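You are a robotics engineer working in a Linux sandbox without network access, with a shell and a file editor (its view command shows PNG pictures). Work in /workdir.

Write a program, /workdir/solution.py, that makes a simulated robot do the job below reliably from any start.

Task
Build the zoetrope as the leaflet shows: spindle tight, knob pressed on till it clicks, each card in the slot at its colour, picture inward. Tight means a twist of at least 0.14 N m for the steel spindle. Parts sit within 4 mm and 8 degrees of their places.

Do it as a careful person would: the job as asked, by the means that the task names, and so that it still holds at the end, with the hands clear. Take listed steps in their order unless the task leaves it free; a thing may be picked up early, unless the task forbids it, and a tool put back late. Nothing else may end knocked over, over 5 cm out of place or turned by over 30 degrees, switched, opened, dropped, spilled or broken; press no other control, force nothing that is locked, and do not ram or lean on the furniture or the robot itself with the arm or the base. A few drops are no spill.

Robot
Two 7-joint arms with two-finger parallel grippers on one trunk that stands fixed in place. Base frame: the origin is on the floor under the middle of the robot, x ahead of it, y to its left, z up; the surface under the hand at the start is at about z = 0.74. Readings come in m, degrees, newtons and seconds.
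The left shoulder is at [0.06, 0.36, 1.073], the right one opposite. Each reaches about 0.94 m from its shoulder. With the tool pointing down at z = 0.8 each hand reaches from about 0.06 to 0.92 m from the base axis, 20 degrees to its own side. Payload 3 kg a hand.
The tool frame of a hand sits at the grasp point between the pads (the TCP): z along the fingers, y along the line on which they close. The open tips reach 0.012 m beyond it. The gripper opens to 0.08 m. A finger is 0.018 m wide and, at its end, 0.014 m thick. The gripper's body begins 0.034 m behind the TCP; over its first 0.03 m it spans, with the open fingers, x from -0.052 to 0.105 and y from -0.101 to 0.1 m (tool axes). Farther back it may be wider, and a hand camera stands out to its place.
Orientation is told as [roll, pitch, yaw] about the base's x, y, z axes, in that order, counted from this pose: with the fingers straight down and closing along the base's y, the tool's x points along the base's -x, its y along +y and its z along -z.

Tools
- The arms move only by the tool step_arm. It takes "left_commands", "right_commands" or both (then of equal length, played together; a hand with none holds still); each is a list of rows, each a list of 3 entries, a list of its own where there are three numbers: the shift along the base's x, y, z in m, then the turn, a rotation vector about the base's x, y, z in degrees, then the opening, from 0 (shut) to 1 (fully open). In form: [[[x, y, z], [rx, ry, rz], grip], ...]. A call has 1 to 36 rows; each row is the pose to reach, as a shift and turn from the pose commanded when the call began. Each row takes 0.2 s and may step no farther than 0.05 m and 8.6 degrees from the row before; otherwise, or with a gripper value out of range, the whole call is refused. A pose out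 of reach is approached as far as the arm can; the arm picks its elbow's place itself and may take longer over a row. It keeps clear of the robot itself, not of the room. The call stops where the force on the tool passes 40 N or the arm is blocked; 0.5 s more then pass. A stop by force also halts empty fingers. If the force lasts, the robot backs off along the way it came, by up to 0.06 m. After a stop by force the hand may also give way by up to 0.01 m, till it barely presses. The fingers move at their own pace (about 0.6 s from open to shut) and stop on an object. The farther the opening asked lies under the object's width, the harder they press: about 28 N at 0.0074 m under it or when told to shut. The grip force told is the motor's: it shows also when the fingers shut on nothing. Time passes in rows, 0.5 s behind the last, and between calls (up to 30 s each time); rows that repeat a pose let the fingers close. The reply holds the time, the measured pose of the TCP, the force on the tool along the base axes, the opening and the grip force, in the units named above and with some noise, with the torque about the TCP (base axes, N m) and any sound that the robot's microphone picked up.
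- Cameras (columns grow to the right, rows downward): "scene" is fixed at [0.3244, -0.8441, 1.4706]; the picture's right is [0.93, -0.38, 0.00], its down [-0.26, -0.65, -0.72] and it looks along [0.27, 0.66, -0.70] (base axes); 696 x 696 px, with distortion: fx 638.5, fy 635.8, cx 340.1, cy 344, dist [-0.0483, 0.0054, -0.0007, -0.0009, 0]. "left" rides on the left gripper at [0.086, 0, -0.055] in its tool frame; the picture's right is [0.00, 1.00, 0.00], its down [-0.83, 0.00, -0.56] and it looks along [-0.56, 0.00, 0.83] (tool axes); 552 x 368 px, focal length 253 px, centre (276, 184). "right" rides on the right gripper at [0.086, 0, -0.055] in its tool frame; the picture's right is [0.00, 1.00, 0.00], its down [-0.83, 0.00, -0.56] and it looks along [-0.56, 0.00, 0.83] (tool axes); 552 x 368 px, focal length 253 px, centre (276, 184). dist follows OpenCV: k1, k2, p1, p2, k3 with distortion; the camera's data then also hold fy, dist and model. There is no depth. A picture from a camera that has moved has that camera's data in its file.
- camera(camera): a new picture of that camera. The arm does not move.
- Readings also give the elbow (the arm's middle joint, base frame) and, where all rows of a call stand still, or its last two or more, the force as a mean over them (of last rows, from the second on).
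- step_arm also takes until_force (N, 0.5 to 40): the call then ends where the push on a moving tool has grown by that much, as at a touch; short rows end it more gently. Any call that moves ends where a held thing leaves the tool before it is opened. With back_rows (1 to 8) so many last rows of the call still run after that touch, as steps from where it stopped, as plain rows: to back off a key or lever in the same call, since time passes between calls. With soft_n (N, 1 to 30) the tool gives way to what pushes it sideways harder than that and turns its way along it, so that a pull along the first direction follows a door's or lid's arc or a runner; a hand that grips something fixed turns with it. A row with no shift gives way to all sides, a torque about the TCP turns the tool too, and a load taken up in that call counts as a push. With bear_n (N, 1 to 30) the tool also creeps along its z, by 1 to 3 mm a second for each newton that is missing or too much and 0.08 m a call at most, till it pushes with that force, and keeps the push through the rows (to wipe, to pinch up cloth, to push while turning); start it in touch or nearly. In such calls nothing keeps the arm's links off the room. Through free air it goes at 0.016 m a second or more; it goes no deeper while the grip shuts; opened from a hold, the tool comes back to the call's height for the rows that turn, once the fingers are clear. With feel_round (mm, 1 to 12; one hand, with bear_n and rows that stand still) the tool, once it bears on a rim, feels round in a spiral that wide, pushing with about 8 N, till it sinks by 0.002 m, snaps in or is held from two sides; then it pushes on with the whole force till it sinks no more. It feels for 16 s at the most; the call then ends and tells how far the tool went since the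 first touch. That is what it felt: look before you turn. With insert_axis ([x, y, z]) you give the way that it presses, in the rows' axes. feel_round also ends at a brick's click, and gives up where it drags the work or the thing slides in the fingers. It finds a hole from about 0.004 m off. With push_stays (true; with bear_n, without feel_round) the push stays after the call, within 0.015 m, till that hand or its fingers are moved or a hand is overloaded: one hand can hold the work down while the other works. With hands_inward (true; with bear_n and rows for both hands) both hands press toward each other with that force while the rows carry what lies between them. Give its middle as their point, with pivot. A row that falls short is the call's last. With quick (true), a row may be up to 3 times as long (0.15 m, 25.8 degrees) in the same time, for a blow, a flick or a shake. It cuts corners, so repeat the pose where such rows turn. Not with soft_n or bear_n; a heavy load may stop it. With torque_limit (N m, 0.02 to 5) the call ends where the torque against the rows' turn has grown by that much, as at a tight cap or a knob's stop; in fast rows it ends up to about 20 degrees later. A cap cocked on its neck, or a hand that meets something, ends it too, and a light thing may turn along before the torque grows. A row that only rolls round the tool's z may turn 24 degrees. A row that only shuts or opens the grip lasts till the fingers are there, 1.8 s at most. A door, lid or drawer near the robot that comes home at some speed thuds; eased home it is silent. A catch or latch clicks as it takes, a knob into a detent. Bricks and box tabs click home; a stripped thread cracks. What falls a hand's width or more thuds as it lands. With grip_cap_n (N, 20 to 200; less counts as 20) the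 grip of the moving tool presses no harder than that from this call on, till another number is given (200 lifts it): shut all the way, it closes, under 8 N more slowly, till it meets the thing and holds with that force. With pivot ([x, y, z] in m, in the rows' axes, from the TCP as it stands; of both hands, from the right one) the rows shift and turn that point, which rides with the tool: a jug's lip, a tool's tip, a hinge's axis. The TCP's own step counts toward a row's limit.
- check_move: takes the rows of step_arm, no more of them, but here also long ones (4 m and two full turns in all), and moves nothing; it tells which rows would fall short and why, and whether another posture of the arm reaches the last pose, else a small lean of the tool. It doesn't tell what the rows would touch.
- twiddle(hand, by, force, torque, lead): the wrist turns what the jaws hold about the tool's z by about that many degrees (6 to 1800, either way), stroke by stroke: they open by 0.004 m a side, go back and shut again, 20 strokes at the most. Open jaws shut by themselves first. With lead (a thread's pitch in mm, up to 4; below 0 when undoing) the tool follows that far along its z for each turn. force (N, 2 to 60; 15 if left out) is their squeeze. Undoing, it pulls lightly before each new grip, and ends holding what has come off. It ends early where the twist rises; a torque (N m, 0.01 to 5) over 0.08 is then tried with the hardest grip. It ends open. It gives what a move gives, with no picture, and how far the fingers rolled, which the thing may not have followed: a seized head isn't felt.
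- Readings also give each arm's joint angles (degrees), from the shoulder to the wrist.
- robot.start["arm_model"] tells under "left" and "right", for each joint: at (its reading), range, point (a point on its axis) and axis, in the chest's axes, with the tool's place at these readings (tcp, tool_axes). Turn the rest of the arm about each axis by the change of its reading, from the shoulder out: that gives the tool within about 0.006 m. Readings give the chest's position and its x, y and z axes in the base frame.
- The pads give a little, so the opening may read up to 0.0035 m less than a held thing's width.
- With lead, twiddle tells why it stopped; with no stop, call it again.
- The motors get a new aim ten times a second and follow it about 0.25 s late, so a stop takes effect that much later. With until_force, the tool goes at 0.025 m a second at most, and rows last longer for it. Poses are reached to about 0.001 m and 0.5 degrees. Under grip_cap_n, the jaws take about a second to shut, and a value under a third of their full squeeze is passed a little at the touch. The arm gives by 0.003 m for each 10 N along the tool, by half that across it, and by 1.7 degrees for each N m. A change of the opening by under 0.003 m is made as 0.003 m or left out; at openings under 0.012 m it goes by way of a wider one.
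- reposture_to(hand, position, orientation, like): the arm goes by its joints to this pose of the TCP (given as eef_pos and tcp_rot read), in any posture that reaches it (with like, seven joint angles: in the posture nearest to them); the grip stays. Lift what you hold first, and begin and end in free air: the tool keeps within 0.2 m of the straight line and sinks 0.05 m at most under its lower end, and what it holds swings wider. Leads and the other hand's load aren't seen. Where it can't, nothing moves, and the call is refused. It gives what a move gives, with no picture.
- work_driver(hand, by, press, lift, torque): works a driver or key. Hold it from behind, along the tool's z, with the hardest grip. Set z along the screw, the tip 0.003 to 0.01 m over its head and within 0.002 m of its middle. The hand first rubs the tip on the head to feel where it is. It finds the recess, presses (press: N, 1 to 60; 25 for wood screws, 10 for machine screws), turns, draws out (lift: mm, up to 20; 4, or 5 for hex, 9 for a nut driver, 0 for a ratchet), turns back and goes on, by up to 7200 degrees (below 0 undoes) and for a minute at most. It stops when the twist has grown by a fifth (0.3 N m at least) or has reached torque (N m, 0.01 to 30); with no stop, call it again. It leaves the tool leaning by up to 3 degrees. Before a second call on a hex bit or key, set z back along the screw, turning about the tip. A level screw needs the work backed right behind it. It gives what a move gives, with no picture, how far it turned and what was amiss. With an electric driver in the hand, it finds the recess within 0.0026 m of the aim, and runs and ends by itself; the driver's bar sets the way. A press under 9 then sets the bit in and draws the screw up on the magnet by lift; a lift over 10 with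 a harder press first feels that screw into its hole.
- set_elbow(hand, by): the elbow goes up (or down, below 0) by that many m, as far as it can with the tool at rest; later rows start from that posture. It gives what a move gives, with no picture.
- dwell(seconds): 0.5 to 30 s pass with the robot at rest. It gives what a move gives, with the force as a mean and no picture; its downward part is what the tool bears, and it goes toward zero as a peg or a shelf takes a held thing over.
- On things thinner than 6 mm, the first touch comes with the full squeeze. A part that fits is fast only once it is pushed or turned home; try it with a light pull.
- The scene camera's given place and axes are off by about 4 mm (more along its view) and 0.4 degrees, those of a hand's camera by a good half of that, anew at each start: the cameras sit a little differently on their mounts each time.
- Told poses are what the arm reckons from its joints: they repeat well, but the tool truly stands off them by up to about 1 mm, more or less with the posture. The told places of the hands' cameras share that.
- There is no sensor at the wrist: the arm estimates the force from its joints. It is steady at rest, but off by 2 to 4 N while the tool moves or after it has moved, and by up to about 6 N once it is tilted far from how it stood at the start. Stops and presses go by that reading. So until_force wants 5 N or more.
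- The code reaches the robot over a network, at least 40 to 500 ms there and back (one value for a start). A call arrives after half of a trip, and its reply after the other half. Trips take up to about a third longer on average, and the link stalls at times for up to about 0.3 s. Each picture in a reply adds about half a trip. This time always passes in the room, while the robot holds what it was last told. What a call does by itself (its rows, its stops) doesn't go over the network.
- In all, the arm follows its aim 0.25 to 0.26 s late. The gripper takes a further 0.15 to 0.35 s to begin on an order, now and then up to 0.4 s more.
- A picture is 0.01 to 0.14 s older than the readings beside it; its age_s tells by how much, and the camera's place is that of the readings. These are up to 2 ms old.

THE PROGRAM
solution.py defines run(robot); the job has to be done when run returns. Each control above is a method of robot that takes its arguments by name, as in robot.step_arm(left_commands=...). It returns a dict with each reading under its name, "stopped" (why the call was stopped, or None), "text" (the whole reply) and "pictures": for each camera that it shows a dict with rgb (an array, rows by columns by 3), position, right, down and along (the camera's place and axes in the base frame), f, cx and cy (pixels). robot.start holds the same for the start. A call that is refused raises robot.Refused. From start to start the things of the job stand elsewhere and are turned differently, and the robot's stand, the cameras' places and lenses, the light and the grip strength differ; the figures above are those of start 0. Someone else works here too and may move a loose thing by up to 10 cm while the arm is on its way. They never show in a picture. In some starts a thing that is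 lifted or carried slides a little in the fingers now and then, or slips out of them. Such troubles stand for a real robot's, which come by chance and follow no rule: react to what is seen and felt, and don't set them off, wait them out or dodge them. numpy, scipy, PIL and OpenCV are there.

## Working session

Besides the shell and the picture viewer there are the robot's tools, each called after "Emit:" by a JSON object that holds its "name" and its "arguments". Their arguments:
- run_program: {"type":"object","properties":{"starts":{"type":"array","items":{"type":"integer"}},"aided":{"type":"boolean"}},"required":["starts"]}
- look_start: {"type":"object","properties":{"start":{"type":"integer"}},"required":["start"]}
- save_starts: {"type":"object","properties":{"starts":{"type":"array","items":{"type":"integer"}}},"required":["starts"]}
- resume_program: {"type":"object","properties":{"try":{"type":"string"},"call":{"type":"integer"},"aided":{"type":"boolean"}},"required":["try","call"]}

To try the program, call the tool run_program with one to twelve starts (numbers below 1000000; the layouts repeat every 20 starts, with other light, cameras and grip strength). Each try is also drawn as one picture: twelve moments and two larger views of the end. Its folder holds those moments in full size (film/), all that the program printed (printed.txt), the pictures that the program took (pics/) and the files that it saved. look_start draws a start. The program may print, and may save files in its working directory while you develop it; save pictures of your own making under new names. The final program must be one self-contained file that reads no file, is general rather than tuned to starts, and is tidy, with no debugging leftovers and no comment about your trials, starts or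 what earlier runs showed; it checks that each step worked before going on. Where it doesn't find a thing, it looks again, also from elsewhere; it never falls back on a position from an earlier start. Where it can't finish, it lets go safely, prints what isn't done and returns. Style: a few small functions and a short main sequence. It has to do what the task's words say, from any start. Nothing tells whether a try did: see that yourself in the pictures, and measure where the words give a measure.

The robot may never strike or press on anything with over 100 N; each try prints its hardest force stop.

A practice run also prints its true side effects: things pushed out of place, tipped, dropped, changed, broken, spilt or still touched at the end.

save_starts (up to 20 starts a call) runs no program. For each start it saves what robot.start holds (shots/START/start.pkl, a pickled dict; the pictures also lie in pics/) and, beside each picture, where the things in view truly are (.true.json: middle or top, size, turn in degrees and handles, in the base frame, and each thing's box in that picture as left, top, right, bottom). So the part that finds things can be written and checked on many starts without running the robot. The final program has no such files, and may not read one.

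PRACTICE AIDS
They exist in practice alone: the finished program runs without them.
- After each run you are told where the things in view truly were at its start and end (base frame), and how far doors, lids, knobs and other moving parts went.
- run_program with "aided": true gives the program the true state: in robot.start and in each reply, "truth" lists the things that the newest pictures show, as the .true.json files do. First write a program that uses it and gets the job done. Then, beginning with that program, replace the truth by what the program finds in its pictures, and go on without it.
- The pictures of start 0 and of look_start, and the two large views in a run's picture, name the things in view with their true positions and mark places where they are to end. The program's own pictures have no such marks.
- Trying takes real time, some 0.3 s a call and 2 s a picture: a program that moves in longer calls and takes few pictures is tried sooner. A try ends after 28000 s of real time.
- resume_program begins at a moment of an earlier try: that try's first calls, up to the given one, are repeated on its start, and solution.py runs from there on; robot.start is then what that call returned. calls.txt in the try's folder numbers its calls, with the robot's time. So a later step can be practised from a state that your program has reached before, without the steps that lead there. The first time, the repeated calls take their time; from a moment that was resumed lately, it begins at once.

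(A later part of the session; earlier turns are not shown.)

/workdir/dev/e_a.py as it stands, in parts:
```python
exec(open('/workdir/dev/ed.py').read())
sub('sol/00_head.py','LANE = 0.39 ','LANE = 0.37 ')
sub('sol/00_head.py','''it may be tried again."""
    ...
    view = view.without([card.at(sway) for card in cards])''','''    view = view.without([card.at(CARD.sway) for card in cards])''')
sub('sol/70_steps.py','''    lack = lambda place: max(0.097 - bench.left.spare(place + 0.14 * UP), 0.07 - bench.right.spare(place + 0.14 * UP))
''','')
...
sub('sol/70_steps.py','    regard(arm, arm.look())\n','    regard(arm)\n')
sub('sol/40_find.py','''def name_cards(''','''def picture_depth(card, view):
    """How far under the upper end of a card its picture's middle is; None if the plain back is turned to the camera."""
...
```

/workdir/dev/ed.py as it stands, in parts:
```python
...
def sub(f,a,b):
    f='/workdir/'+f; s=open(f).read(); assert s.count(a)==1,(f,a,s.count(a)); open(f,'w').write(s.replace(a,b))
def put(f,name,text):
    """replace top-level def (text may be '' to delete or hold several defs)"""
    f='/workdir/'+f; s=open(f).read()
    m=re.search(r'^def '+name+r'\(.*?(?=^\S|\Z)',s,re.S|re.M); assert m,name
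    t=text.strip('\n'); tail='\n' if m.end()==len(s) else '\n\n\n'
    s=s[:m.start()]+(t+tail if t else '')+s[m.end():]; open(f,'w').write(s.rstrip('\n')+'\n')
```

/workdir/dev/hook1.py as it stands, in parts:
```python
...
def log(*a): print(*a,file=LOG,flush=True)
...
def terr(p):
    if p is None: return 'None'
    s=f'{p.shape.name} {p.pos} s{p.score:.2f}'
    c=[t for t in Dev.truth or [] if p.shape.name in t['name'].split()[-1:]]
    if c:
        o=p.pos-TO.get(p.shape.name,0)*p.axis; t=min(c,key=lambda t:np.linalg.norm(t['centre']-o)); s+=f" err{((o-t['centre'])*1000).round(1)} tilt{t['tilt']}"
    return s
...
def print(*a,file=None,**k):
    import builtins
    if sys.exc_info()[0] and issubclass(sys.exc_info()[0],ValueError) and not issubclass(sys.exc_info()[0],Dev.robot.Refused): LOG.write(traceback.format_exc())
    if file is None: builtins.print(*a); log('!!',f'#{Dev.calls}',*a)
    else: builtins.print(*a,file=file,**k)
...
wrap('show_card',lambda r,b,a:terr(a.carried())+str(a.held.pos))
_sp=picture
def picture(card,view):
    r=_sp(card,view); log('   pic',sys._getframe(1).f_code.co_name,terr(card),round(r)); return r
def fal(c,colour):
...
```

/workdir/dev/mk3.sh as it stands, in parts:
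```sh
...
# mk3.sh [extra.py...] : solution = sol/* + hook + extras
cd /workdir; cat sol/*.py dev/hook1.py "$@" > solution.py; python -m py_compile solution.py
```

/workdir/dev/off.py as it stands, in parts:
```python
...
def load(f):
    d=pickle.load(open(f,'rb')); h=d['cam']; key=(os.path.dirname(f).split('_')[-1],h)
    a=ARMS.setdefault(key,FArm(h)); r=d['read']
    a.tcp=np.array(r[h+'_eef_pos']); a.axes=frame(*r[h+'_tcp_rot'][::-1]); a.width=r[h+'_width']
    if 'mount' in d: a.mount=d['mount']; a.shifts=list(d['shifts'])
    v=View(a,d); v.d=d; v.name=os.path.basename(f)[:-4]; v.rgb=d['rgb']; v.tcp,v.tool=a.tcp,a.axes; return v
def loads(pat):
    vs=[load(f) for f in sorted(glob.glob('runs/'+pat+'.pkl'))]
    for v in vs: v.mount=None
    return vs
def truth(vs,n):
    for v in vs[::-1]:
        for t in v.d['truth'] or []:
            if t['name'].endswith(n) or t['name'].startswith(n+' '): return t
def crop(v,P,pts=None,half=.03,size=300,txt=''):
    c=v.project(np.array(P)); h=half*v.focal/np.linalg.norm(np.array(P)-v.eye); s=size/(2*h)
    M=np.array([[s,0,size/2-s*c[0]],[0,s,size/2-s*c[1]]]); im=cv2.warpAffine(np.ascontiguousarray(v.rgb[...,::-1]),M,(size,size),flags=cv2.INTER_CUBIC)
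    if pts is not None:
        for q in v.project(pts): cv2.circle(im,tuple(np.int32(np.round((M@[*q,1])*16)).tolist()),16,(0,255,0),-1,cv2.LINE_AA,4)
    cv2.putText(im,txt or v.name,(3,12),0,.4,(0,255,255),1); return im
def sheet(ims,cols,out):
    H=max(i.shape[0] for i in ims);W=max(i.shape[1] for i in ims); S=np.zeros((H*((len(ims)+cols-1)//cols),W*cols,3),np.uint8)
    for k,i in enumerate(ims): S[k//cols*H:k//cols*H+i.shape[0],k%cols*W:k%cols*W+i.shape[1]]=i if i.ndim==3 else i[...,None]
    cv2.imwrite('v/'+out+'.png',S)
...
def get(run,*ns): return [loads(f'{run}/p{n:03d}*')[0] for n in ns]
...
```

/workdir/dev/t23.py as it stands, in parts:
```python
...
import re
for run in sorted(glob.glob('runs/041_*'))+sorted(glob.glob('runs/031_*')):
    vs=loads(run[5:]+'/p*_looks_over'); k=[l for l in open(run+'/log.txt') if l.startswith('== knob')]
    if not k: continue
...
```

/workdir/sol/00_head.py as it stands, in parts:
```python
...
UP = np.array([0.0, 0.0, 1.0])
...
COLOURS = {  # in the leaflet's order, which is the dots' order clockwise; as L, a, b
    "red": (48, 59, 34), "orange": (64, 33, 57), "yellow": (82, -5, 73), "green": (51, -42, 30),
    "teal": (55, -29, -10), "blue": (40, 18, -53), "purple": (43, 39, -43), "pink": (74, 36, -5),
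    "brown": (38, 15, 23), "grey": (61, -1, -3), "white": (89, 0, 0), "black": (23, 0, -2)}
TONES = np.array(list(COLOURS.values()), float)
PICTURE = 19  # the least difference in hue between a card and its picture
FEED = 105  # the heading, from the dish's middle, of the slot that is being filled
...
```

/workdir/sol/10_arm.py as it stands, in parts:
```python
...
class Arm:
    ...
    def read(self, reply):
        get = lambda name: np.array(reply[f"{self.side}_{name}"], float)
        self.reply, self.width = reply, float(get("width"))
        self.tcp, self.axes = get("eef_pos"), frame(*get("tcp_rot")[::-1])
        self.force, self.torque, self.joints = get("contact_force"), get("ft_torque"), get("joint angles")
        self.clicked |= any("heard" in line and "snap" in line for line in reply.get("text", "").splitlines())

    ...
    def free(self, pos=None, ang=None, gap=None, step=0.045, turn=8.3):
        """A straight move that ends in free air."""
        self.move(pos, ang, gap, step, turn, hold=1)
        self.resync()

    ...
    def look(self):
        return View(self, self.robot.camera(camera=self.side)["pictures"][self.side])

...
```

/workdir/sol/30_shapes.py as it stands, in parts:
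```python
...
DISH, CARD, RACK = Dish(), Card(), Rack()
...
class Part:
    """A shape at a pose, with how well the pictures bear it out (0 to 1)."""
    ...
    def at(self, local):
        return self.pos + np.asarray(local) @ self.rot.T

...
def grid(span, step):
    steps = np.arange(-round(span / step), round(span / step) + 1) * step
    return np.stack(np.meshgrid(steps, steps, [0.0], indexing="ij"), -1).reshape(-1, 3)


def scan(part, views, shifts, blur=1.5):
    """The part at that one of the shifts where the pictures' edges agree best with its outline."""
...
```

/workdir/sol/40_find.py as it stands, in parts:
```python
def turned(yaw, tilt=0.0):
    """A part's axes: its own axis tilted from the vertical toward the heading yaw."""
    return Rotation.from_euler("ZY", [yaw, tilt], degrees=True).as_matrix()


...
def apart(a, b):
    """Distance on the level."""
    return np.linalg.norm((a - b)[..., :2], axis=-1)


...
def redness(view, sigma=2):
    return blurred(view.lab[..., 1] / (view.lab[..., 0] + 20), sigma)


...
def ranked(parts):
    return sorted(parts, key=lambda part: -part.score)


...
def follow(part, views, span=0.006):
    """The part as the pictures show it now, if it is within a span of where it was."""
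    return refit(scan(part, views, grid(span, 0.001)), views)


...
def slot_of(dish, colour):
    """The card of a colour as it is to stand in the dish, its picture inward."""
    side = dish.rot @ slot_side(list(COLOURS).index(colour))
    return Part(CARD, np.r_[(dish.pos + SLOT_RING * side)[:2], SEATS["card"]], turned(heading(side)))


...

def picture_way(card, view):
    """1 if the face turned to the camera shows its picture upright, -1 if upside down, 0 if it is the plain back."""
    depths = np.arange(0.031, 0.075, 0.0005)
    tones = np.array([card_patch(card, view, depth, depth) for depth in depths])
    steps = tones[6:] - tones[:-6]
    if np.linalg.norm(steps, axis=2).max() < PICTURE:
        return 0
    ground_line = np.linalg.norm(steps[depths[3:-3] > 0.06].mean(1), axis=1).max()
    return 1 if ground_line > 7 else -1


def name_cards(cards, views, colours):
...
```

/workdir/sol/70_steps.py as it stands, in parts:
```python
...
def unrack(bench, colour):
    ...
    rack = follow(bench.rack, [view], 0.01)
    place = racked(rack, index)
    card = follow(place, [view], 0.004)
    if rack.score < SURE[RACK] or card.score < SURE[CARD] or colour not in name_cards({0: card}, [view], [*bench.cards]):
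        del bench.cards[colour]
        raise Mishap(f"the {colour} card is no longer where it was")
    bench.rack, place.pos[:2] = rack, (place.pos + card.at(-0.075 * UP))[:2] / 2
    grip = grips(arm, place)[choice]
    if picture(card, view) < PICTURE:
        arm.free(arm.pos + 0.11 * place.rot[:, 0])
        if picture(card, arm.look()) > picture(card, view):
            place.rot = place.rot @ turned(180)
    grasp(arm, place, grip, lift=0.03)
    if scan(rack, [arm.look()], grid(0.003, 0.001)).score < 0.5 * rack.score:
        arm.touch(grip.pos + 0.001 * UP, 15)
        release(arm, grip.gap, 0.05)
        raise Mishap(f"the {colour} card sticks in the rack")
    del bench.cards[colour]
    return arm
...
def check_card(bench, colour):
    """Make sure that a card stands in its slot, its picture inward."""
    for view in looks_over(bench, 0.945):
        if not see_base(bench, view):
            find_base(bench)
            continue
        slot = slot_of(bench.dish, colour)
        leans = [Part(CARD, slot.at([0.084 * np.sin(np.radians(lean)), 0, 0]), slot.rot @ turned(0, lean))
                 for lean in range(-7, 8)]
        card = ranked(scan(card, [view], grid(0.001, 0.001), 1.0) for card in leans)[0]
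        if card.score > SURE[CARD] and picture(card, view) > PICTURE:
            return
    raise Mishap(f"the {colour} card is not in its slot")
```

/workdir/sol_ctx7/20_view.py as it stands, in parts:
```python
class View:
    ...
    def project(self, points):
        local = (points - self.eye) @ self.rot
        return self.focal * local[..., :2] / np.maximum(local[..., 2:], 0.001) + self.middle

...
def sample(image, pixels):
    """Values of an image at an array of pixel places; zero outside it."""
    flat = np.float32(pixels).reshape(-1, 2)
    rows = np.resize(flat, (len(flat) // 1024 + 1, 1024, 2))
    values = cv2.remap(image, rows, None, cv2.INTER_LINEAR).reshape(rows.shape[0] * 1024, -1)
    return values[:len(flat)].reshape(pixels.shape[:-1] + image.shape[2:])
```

```bash
cd /workdir; awk '/^== teal/{f=1} f' runs/043_start5/log.txt | grep -v "swing\|text\|watch_base\| lower \|pic unrack" | cut -c1-210 | awk '/^== grey/{g=1} g' | head -120
```

```text
== grey #465 t862.5 real1087
   #470 p118 shut_on card [0.7218 0.3174 0.83  ] s0.00 err[-0.2 -0.6 -0. ] tilt0 w0.0018 ang[-94.   0.   0.] held[ 0.1 -0.  -5.6]
DROP grey 14 22 [ 0.6248 -0.027   0.9803]
!! #474 grey: test drop
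   pic check_card card [ 0.6225 -0.0403  0.887 ] s0.46 err[38.  17.9  0.1] tilt3 12
!! #480 grey: the grey card is not in its slot
   #488 p126 survey_cards whi0 bla7 rack [0.6188 0.2522 0.758 ] 0.82
   #502 p131 look_for_card [ 0.64 -0.  ] 0.15 [ 0.646  -0.0056  0.7446] s0.52 h91 az0.04 nz-1.00 err[0.  0.4 1.6] tilt91
   #507 p131 drag left [0.646  0.0231 0.7606] [60. 40.  0.] [-0.22  0.    0.  ] 0
   #521 p136 look_for_card [ 0.43 -0.01] 0.06 [ 0.4272 -0.005   0.7452] s0.36 h-88 az-0.03 nz-1.00 err[0.2 1.  2.2] tilt91
   #525 p138 find_edge [0.37   0.5985 0.74  ] 0.1 s0.86
   #530 p138 drag right [ 0.4272 -0.005   0.7572] [59.  0.  0.] [-0.0212  0.219  -0.    ] -1
   #538 p141 look_for_card [0.41 0.21] 0.06 [0.4052 0.2132 0.7451] s0.42 h-91 az-0.03 nz-1.00 err[0.2 0.2 2.1] tilt91
   #543 p141 drag left [0.4052 0.2132 0.7571] [-68.   0.   0.] [-0.0207  0.219  -0.    ] 1
   #549 p144 look_for_card [0.38 0.43] 0.06 [0.3844 0.4323 0.7454] s0.76 h87 az0.04 nz-1.00 err[0.4 0.3 2.4] tilt91
   #553 p144 drag left [0.3844 0.4323 0.7574] [-32.   0.   0.] [-0.0143  0.1532 -0.    ] 3
   #559 p147 look_for_card [0.37 0.59] 0.06 [0.3685 0.5858 0.7455] s0.44 h-93 az-0.04 nz-1.00 err[-0.5  0.8  2.5] tilt92
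   #563 p147 shut_on card [0.3704 0.6277 0.741 ] s0.00 err[-0.5  0.7 -2. ] tilt89 w0.0039 ang[ -3.   0. -90.] held[ 0.5  0.  -5.9]
   #569 p149 picture_way 1 s0.61
   #569 p149 show_card card [0.5    0.1198 0.9858] s0.00 err[ -0.5   0.8 -19.2] tilt179[ 0.0003 -0.      0.0138]
!! #587 grey: the grey card is not in its slot
   #595 p157 survey_cards whi0 bla7 rack [0.619  0.2526 0.758 ] 0.81
   #609 p162 look_for_card [ 0.64 -0.  ] 0.15 [0.6733 0.0485 0.7432] s0.71 h44 az0.00 nz-1.00 err[0.3 0.5 2.2] tilt90
   #615 p165 look_for_card [0.67 0.05] 0.03 [0.6732 0.0486 0.7439] s0.75 h44 az0.02 nz-1.00 err[0.2 0.6 2.9] tilt90
   #620 p165 drag left [0.6732 0.0486 0.7559] [-72.   0.   0.] [-0.22  0.    0.  ] 0
   #634 p170 look_for_card [0.45 0.05] 0.06 [0.4767 0.0472 0.7436] s0.34 h45 az0.01 nz-1.00 err[-0.3  0.2  2.6] tilt90
   #638 p170 drag left [0.4767 0.0472 0.7556] [-82.   0.   0.] [-0.1  0.   0. ] 0
   #644 p173 look_for_card [0.38 0.05] 0.06 [0.3852 0.0461 0.7434] s0.35 h45 az0.01 nz-1.00 err[0.2 0.1 2.4] tilt90
   #649 p173 drag left [0.3852 0.0461 0.7554] [-89.   0.   0.] [-0.0062  0.2199 -0.    ] 45
   #655 p176 look_for_card [0.38 0.27] 0.06 [0.3887 0.2458 0.7435] s0.61 h-102 az-0.01 nz-1.00 err[-0.3 -0.2  2.5] tilt90
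   #660 p176 drag left [0.3887 0.2458 0.7555] [-64.   0.   0.] [-0.0121  0.2197 -0.    ] 12
   #666 p179 look_for_card [0.38 0.47] 0.06 [0.3828 0.4453 0.7436] s0.75 h-92 az-0.02 nz-1.00 err[-0.2  0.3  2.6] tilt90
   #670 p179 drag left [0.3828 0.4453 0.7556] [-30.   0.   0.] [-0.0128  0.1402 -0.    ] 2
   #676 p182 look_for_card [0.37 0.59] 0.06 [0.3737 0.5708 0.7434] s0.48 h-91 az-0.01 nz-1.00 err[-0.3  0.8  2.4] tilt90
   #680 p182 drag left [0.3737 0.5708 0.7554] [-11.   0.   0.] [-0.0037  0.0147 -0.    ] 1
   #686 p185 look_for_card [0.37 0.59] 0.06 [0.3717 0.583  0.7434] s0.47 h90 az0.01 nz-1.00 err[-0.3  0.   2.4] tilt90
   #690 p185 shut_on card [0.3718 0.625  0.741 ] s0.00 err[-0.3  0.   0. ] tilt90 w0.0018 ang[ -0.   0. -90.] held[-0.1  0.  -6.1]
   #696 p187 picture_way -1 s0.62
   #696 p187 show_card card [0.4996 0.1193 0.9221] s0.00 err[ 0.  -0.7  1.1] tilt1[0.0005 0.     0.0775]
   #707 p187 shut_on card [ 0.5001 -0.0565  1.0405] s0.00 err[0.4 0.5 0.4] tilt90 w0.002 ang[ 0.  0. 90.] held[-0.3  0.  -6.4]
   #718 p189 picture_way 0 s0.57
   #726 p191 picture_way -1 s0.59
   #726 p191 show_card card [ 0.5    -0.1195  0.9236] s0.00 err[ 0.4  0.5 -0.4] tilt180[-0.0002  0.      0.0763]
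   #736 p191 shut_on card [0.5004 0.0561 1.0392] s0.00 err[-0.2  0.1  0.2] tilt90 w0.0018 ang[  0.   0. -90.] held[-0.1  0.  -5.8]
   #747 p193 picture_way -1 s0.61
   #747 p193 show_card card [0.499  0.1202 0.9229] s0.00 err[-0.5  0.2  0.9] tilt1[ 0.0005 -0.      0.0768]
   #756 p193 shut_on card [ 0.5001 -0.056   1.0401] s0.00 err[0.5 2.  0.1] tilt90 w0.002 ang[ 0.  0. 90.] held[ 0.4  0.  -6.2]
!! #762 grey: the card does not come the right way up
   #767 p195 picture_way 0 s0.57
   #775 p197 picture_way -1 s0.59
   #775 p197 show_card card [ 0.5009 -0.1203  0.924 ] s0.00 err[ 0.3 -0.3 -0. ] tilt179[ 0.0007 -0.      0.0757]
   #785 p197 shut_on card [0.499  0.0551 1.0399] s0.00 err[-0.4  0.1 -0.1] tilt90 w0.002 ang[  0.   0. -90.] held[-0.8 -0.  -5.9]
   #796 p199 picture_way -1 s0.60
   #796 p199 show_card card [0.4995 0.1199 0.923 ] s0.00 err[-0.  -0.1  1. ] tilt1[0.0003 0.     0.0769]
   #805 p199 shut_on card [ 0.5    -0.0569  1.0404] s0.00 err[0.6 1.1 0.2] tilt90 w0.002 ang[ 0.  0. 90.] held[-0.1  0.  -6.2]
   #816 p201 picture_way 0 s0.58
   #824 p203 picture_way -1 s0.60
   #824 p203 show_card card [ 0.4997 -0.12    0.9235] s0.00 err[ 0.2 -0.  -0.5] tilt179[-0.0004 -0.      0.0766]
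   #834 p203 shut_on card [0.5002 0.0564 1.0405] s0.00 err[-0.3  0.4  0.5] tilt90 w0.002 ang[  0.   0. -90.] held[-0.1 -0.  -6.3]
!! #840 grey: the card does not come the right way up
   #845 p205 picture_way -1 s0.59
   #845 p205 show_card card [0.4987 0.12   0.9239] s0.00 err[ 0.4 -0.   0.9] tilt1[0.0015 0.     0.0765]
   #854 p205 shut_on card [ 0.4986 -0.0563  1.0408] s0.00 err[-1.   0.7 -0.3] tilt90 w0.002 ang[ 0.  0. 90.] held[ 0.5 -0.  -5.7]
   #865 p207 picture_way 0 s0.58
   #873 p209 picture_way -1 s0.58
   #873 p209 show_card card [ 0.4995 -0.1198  0.9228] s0.00 err[-0.2  0.2 -0.2] tilt180[-0.0007  0.      0.0773]
   #883 p209 shut_on card [0.5002 0.0564 1.0392] s0.00 err[-0.1  0.4  0.4] tilt90 w0.002 ang[  0.   0. -90.] held[-0.3 -0.  -6.3]
   #894 p211 picture_way -1 s0.61
   #894 p211 show_card card [0.5007 0.1203 0.9236] s0.00 err[-0.   0.3  1.6] tilt0[0.0004 0.     0.0768]
   #903 p211 shut_on card [ 0.5002 -0.0559  1.0401] s0.00 err[-0.5  2.1 -0.8] tilt90 w0.002 ang[ 0.  0. 90.] held[ 0.3 -0.  -5.9]
!! #909 grey: the card does not come the right way up
   #914 p213 picture_way 0 s0.57
   #922 p215 picture_way -1 s0.57
   #922 p215 show_card card [ 0.4993 -0.1206  0.9238] s0.00 err[-0.3  0.4 -0.2] tilt180[-0.0009 -0.      0.076 ]
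   #932 p215 shut_on card [0.5012 0.0551 1.0395] s0.00 err[ 0.6  0.1 -0.2] tilt90 w0.002 ang[  0.   0. -90.] held[-0.1  0.  -6.1]
   #943 p217 picture_way -1 s0.62
   #943 p217 show_card card [0.499  0.1205 0.9238] s0.00 err[0.1 0.5 1.8] tilt0[ 0.0012 -0.      0.0761]
   #952 p217 shut_on card [ 0.4988 -0.0564  1.0396] s0.00 err[ 0.2  1.6 -0.3] tilt90 w0.002 ang[ 0.  0. 90.] held[-0.1 -0.  -6.1]
   #963 p219 picture_way 0 s0.57
   #971 p221 picture_way -1 s0.58
   #971 p221 show_card card [ 0.4998 -0.1199  0.9236] s0.00 err[ 0.2  0.1 -0.4] tilt180[-0.0005  0.      0.0764]
   #981 p221 shut_on card [0.5003 0.0558 1.04  ] s0.00 err[-0.2 -0.2 -0. ] tilt90 w0.002 ang[  0.   0. -90.] held[ 0.1  0.  -6.2]
!! #987 grey: the card does not come the right way up
== white #991 t2034.7 real2563
   #996 p222 shut_on card [0.5159 0.186  0.83  ] s0.00 err[-0.1 -0.  -0. ] tilt0 w0.002 ang[-94.   0.   0.] held[-0.3  0.  -6.5]
   pic check_card card [ 0.5786 -0.052   0.887 ] s0.65 err[-0.8  1.4  0.2] tilt5 87
== black #1008 t2063.3 real2611
   #1013 p226 shut_on card [0.6525 0.2485 0.83  ] s0.00 err[ 0.5 -1.5  0. ] tilt1 w0.002 ang[-94.   0.   0.] held[-0.3 -0.  -5.7]
   pic check_card card [ 0.6173 -0.0312  0.887 ] s0.55 err[-0.9  1.   0.1] tilt5 62
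== teal #1024 t2090.1 real2641
   #1032 p233 survey_cards  rack [0.6191 0.2524 0.758 ] 0.84
   #1046 p238 look_for_card [0.62 0.  ] 0.06 [ 0.5687 -0.0238  0.7743] s0.14 h-18 az0.98 nz-0.14 err[23.7 30.2 33.3] tilt90
   #1052 p241 look_for_card [0.62 0.  ] 0.15 [ 0.5456 -0.0536  0.7441] s0.45 h-122 az-0.02 nz-1.00 err[0.6 0.4 3.1] tilt90
   #1058 p244 look_for_card [ 0.55 -0.05] 0.03 [ 0.5455 -0.0538  0.7439] s0.48 h-122 az-0.01 nz-1.00 err[0.5 0.2 2.9] tilt90
   #1064 p244 drag right [ 0.5299 -0.0771  0.7585] [151.  40.   0.] [-0.1645  0.095   0.    ] 0
   #1072 p247 look_for_card [0.38 0.04] 0.06 [0.3887 0.04   0.7435] s0.45 h61 az0.01 nz-1.00 err[-0.3  1.   2.5] tilt90
   #1077 p247 drag left [0.3887 0.04   0.7555] [-89.   0.   0.] [-0.0075  0.2199 -0.    ] 29
   #1083 p250 look_for_card [0.38 0.26] 0.06 [0.394  0.2318 0.744 ] s0.57 h-96 az-0.02 nz-1.00 err[0.  0.8 3. ] tilt90
   #1088 p250 drag left [0.394  0.2318 0.756 ] [-66.   0.   0.] [-0.0149  0.2195 -0.    ] 6
   #1094 p253 look_for_card [0.38 0.45] 0.06 [0.3845 0.4318 0.7437] s0.76 h90 az0.02 nz-1.00 err[-0.5 -0.2  2.7] tilt90
   #1098 p253 drag left [0.3845 0.4318 0.7557] [-33.   0.   0.] [-0.0144  0.1537 -0.    ] 0
   #1104 p256 look_for_card [0.37 0.59] 0.06 [0.3754 0.5677 0.7437] s0.60 h-91 az-0.01 nz-1.00 err[-0.6  0.7  2.7] tilt90
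   #1108 p256 drag left [0.3754 0.5677 0.7557] [-12.   0.   0.] [-0.0054  0.0178 -0.    ] 1
   #1114 p259 look_for_card [0.37 0.59] 0.06 [0.3712 0.5837 0.744 ] s0.58 h89 az0.01 nz-1.00 err[0.2 0.7 3. ] tilt90
   #1118 p259 shut_on card [0.3717 0.6257 0.741 ] s0.00 err[0.2 0.7 0. ] tilt90 w0.0018 ang[ -1.   0. -90.] held[ 0.1  0.  -5.6]
   #1124 p261 picture_way -1 s0.64
   #1124 p261 show_card card [0.4993 0.1197 0.9221] s0.00 err[-0.2 -0.3  1.1] tilt179[ 0.0012 -0.      0.0779]
   #1133 p261 shut_on card [ 0.4989 -0.0575  1.041 ] s0.00 err[-0.7  1.5 -0.2] tilt90 w0.002 ang[ 0.  0. 90.] held[-0.3 -0.  -5.9]
   #1144 p263 picture_way 1 s0.62
   #1144 p263 show_card card [ 0.5009 -0.1203  1.0068] s0.00 err[ 0.1 -0.3 -0.2] tilt0[-0.0015 -0.     -0.007 ]
   pic check_card card [ 0.6969 -0.1666  0.887 ] s0.63 err[1.5 0.9 0. ] tilt1 79
== grey #1155 t2397.7 real3022
   #1165 p269 survey_cards  rack [0.6188 0.2523 0.758 ] 0.85
   #1179 p274 look_for_card [ 0.64 -0.  ] 0.15 [ 0.7445 -0.0325  0.7914] s0.13 h-174 az0.92 nz-0.29 err[ 394.5 -201.5   50.4] tilt90
   #1185 p277 look_for_card [ 0.69 -0.03] 0.15 [ 0.843  -0.1166  0.791 ] s0.23 h15 az0.91 nz-0.37 err[ 493.  -285.6   50. ] tilt90
      REACH 1186 left row 7 (row 7: the arm is stretched; short by 0.008 m and 3.0 degrees) [0.7459, -0.0509, 0.9658] [0.0, 1.5, -116.3] [29.0, 67.1, 8.0, 27.5, -8.9, 85.8, -83.4]
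!! #1186 grey: the left arm does not reach
   pic check_card card [ 0.5695 -0.0961  0.887 ] s0.48 err[-0.4 38.6  0.1] tilt5 15
   pic check_card card [ 0.5632 -0.0932  0.887 ] s0.42 err[-19.8 -34.2   0. ] tilt0 17
!! #1192 grey: the grey card is not in its slot
```

```bash
cd /workdir; tail -22 runs/043_start5/log.txt | cut -c1-200; awk '/#569 p149 show_card/{f=1} f' runs/043_start5/log.txt | head -12 | cut -c1-200; cat > /tmp/v.py <<'EOF'
exec(open('/workdir/dev/off.py').read())
vs=get('043_start5',149,187,191,193)
ims=[crop(v,np.array(truth([v],'grey')['centre']),half=.06,size=330) for v in vs]
fs=sorted(glob.glob('runs/043_start5/p*.pkl'))[-4:]
for f in fs:
    v=load(f); ims.append(cv2.resize(np.ascontiguousarray(v.rgb[:,92:460,::-1]),(330,330))); print(f)
sheet(ims,4,'a')
EOF
python /tmp/v.py
```

```text
      swing 1167 l [0.38 0.38 0.99] [ -3 -35   0 165   0  50  -4] park
      swing 1173 r [ 0.38 -0.38  0.99] [ -4 -35   0 165   1  50  -4] park
   #1179 p274 look_for_card [ 0.64 -0.  ] 0.15 [ 0.7445 -0.0325  0.7914] s0.13 h-174 az0.92 nz-0.29 err[ 394.5 -201.5   50.4] tilt90
   #1185 p277 look_for_card [ 0.69 -0.03] 0.15 [ 0.843  -0.1166  0.791 ] s0.23 h15 az0.91 nz-0.37 err[ 493.  -285.6   50. ] tilt90
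      REACH 1186 left row 7 (row 7: the arm is stretched; short by 0.008 m and 3.0 degrees) [0.7459, -0.0509, 0.9658] [0.0, 1.5, -116.3] [29.0, 67.1, 8.0, 27.5, -8.9, 85.8, -83.4]
!! #1186 grey: the left arm does not reach
   pic check_card card [ 0.5695 -0.0961  0.887 ] s0.48 err[-0.4 38.6  0.1] tilt5 15
   pic check_card card [ 0.5632 -0.0932  0.887 ] s0.42 err[-19.8 -34.2   0. ] tilt0 17
!! #1192 grey: the grey card is not in its slot
   #1200 p284 survey_cards  rack [0.6189 0.2524 0.758 ] 0.84
      swing 1202 l [0.38 0.38 0.99] [ -4 -35   0 165   0  50  -4] park
      swing 1208 r [ 0.38 -0.38  0.99] [ -5 -36   1 165   1  50  -4] park
   #1214 p289 look_for_card [ 0.64 -0.  ] 0.15 [ 0.7393 -0.0435  0.7815] s0.13 h172 az0.94 nz-0.30 err[ 389.3 -212.5   40.5] tilt90
   #1220 p292 look_for_card [ 0.69 -0.03] 0.15 [ 0.8418 -0.1153  0.7932] s0.22 h20 az0.92 nz-0.34 err[ 491.8 -284.3   52.2] tilt90
      REACH 1221 left row 7 (row 7: the arm is stretched; short by 0.008 m and 3.0 degrees) [0.7466, -0.051, 0.9672] [0.3, 1.7, -115.7] [28.6, 69.7, 11.7, 22.8, -12.6, 87.8, -82.6]
!! #1221 grey: the left arm does not reach
   pic check_card card [ 0.5696 -0.0961  0.887 ] s0.46 err[-0.3 38.7  0.1] tilt5 17
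   pic check_card card [ 0.5637 -0.0918  0.887 ] s0.42 err[-18.6 -33.    0. ] tilt0 20
      swing 1229 l [0.38 0.38 0.99] [ -3 -36   0 165   0  50  -4] park
      swing 1231 r [ 0.38 -0.38  0.99] [ -5 -36   1 165   1  50  -4] park
!! #1231 The zoetrope is built.
end 2588.8 1231 3269.1155545711517
   #569 p149 show_card card [0.5    0.1198 0.9858] s0.00 err[ -0.5   0.8 -19.2] tilt179[ 0.0003 -0.      0.0138]
      swing 571 r [ 0.38 -0.38  0.99] [ -4 -36   0 165   0  50  -4] park
      swing 573 l [0.5  0.12 1.03] [ 27  -5   2 131   0  54  28] go
   #575 p150 watch_base dish [ 0.6413 -0.1135  0.798 ] s0.62 err[1.3 0.5 0. ] tilt0
   #578 p150 lower card [ 0.6222 -0.0372  0.8873] s0.00 err[ -0.5   1.1 -18.7] tilt179 above0.3 F[0.1 0.1 1.1]
      text 580 ['heard: thud'] thud
!! #587 grey: the grey card is not in its slot
   #595 p157 survey_cards whi0 bla7 rack [0.619  0.2526 0.758 ] 0.81
      swing 597 l [0.38 0.38 0.99] [ -3 -36   0 165   0  50  -4] park
      swing 603 r [ 0.38 -0.38  0.99] [ -4 -35   0 165   0  51  -4] park
   #609 p162 look_for_card [ 0.64 -0.  ] 0.15 [0.6733 0.0485 0.7432] s0.71 h44 az0.00 nz-1.00 err[0.3 0.5 2.2] tilt90
   #615 p165 look_for_card [0.67 0.05] 0.03 [0.6732 0.0486 0.7439] s0.75 h44 az0.02 nz-1.00 err[0.2 0.6 2.9] tilt90
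runs/043_start5/p292_left_look_for_card.pkl
runs/043_start5/p293_left_looks_over.pkl
runs/043_start5/p294_left_looks_over.pkl
runs/043_start5/p295_left_looks_over.pkl
```

View /workdir/v/a.png

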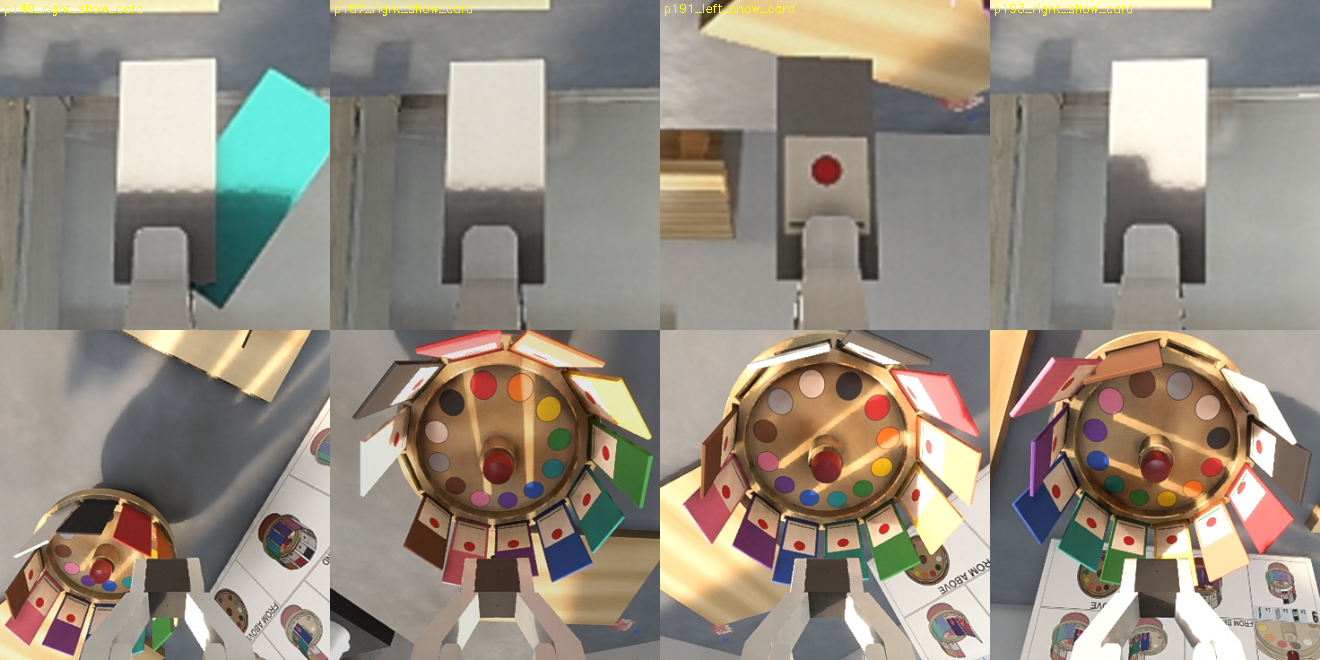

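```bash
cd /workdir; cat > dev/t24.py <<'EOF'
exec(open('/workdir/dev/off.py').read())
def tcard(t):
    return Part(CARD,np.array(t['centre'])+.042*UP,turned(t['yaw']+90))
def rect(v,card,res=.0005):
    y,z=np.meshgrid(np.arange(.02,-.02,-res),np.arange(.002,-.086,-res))
    return sample(np.ascontiguousarray(v.rgb[...,::-1]),v.project(card.at(np.stack([0*y,y,z],-1))))
if __name__=='__main__':
  ims=[]
  for run in ('043_start5','043_start2','043_start24'):
    vs=loads(run+'/p*_unrack'); row={}
    for v in vs:
        ts=[t for t in v.d['truth'] if t['name'].endswith('zoetrope card') and t['centre'][2]<.8 and t['tilt']<10]
        if not ts: continue
        t=min(ts,key=lambda t:apart(np.array(t['centre'])-.055*tcard(t).rot[:,0],v.tcp)); row.setdefault(t['name'].split()[0],rect(v,tcard(t),.0004))
    ims+=[row.get(c,np.zeros((5,5,3),np.uint8)) for c in COLOURS]
  sheet(ims,12,'a')
EOF
python dev/t24.py
```

```text
(no output)
```

View /workdir/v/a.png

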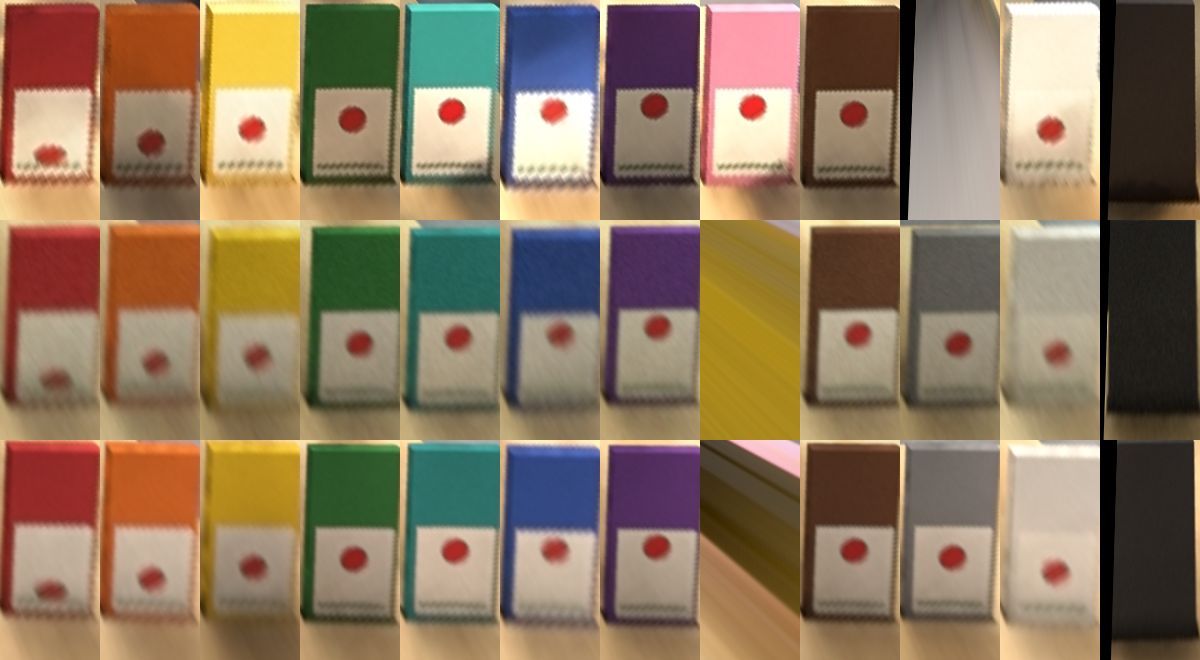

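```bash
cd /workdir; cp -r sol sol_ctx8; cat > /tmp/e.py <<'EOF'
exec(open('/workdir/dev/ed.py').read())
put('sol/40_find.py','picture','''
def across(card, view, measure, depths):
    """A measure of a picture at depths under a card's top edge: left of its middle, in its middle and right of it."""
    return sample(measure, view.project(card.at([[[0, y, -depth] for depth in depths] for y in (-0.01, 0, 0.01)])))


def ball(card, view, depths=np.arange(0.038, 0.064, 0.001)):
    """How plainly the red ball of a card's picture shows on the face that is turned to the camera, and how far down."""
    left, middle, right = across(card, view, redness(view, 1), depths)
    contrast = np.maximum(middle - np.maximum(left, right), 1e-6)
    return contrast.max(), np.average(depths, weights=contrast ** 4)
''')
put('sol/40_find.py','picture_way','''
def picture_way(card, view):
    """1 if the face turned to the camera shows its picture upright, -1 if upside down, 0 if no picture shows.

    Upright, the ball is at the card's middle or lower, and the card's colour is over it and white under it.
    """
    contrast, depth = ball(card, view, np.arange(0.022, 0.064, 0.001))
    chroma = np.hypot(view.lab[..., 1], view.lab[..., 2]) / (view.lab[..., 0] + 16)
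    over, under = across(card, view, chroma, (0.028, 0.056))[::2].mean(0)
    return (contrast > BALL) * np.sign(over - under + 50 * (depth - 0.042))
''')
sub('sol/00_head.py',"PICTURE = 19  # the least difference in hue between a card and its picture","BALL = 0.2  # the least difference in redness between the ball in a card's picture and its ground")
sub('sol/70_steps.py',"""    if picture(card, view) < PICTURE:
        arm.free(arm.pos + 0.11 * place.rot[:, 0])
        if picture(card, arm.look()) > picture(card, view):""","""    if ball(card, view)[0] < BALL:
        arm.free(arm.pos + 0.11 * place.rot[:, 0])
        if ball(card, arm.look()) > ball(card, view):""")
sub('sol/70_steps.py',"picture(card, view) > PICTURE","ball(card, view)[0] > BALL")
sub('dev/hook1.py',"""_sp=picture
def picture(card,view):
    r=_sp(card,view); log('   pic',sys._getframe(1).f_code.co_name,terr(card),round(r)); return r""","""_sp=ball
def ball(card,view,*a):
    r=_sp(card,view,*a); log('   pic',sys._getframe(1).f_code.co_name,terr(card),np.round(r,3)); return r""")
EOF
python /tmp/e.py
cat > dev/t25.py <<'EOF'
exec(open('/workdir/dev/off.py').read())
import re
# ball contrast in the check views: filled slots against empty ones; in the rack: fronts against backs
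pos,neg,rk=[],[],[]
for run in sorted(glob.glob('runs/043_*'))+sorted(glob.glob('runs/041_*'))+sorted(glob.glob('runs/031_*')):
    run=run[5:]; seen=set()
    for v in loads(run+'/p*_looks_over'):
        if abs(v.tcp[2]-.945)>.004: continue
        d=truth([v],'dish')
        if not d: continue
        dish=Part(DISH,[*d['centre'][:2],.798],turned(d['yaw']+90)); dish=follow(dish,[v])
        tr={t['name'].split()[0]:t for t in v.d['truth'] if t['name'].endswith('zoetrope card')}
        for c in COLOURS:
            slot=slot_of(dish,c); filled=c in tr and np.linalg.norm(np.array(tr[c]['centre'])-slot.pos+.042*UP)<.006
            if filled and c in seen: continue
            leans=[Part(CARD,slot.at([0.084*np.sin(np.radians(l)),0,0]),slot.rot@turned(0,l)) for l in range(-7,8)]
            if not filled and (list(COLOURS).index(c)>len(seen)+1): continue
            card=ranked(scan(k,[v],grid(.001,.001),1.0) for k in leans)[0]
            (pos if filled else neg).append((round(float(ball(card,v)[0]),2),round(float(card.score),2),run,v.name[:4],c))
            if filled: seen.add(c)
print(len(pos),sorted(pos)[:14]); print(len(neg),sorted(neg)[::-1][:14])
EOF
time python dev/t25.py
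```

```text
270 [(0.35, 0.64, '041_start6', 'p068', 'red'), (0.37, 0.67, '043_start23', 'p064', 'red'), (0.39, 0.67, '031_start17', 'p106', 'red'), (0.42, 0.58, '041_start8', 'p069', 'green'), (0.44, 0.66, '043_start37', 'p072', 'red'), (0.45, 0.66, '041_start8', 'p058', 'red'), (0.46, 0.6, '043_start23', 'p108', 'black'), (0.46, 0.7, '031_start4', 'p068', 'red'), (0.49, 0.64, '041_start11', 'p062', 'red'), (0.5, 0.51, '043_start2', 'p104', 'black'), (0.51, 0.66, '043_start32', 'p075', 'red'), (0.51, 0.7, '031_start9', 'p060', 'red'), (0.52, 0.57, '043_start23', 'p104', 'white'), (0.53, 0.61, '041_start6', 'p213', 'brown')]
720 [(0.27, 0.02, '041_start11', 'p089', 'brown'), (0.27, 0.0, '041_start14', 'p073', 'orange'), (0.25, -0.08, '031_start1', 'p147', 'purple'), (0.24, -0.08, '031_start1', 'p126', 'purple'), (0.2, 0.04, '031_start1', 'p169', 'purple'), (0.16, 0.31, '043_start5', 'p121', 'grey'), (0.16, 0.04, '031_start1', 'p213', 'purple'), (0.13, 0.36, '043_start5', 'p152', 'grey'), (0.1, 0.43, '043_start5', 'p109', 'teal'), (0.1, 0.06, '031_start1', 'p221', 'blue'), (0.1, -0.1, '043_start5', 'p153', 'teal'), (0.09, 0.46, '043_start5', 'p079', 'teal'), (0.08, 0.18, '041_start14', 'p100', 'purple'), (0.08, 0.16, '041_start14', 'p104', 'pink')]
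real	0m40.124s
user	0m37.733s
sys	0m1.661s
```

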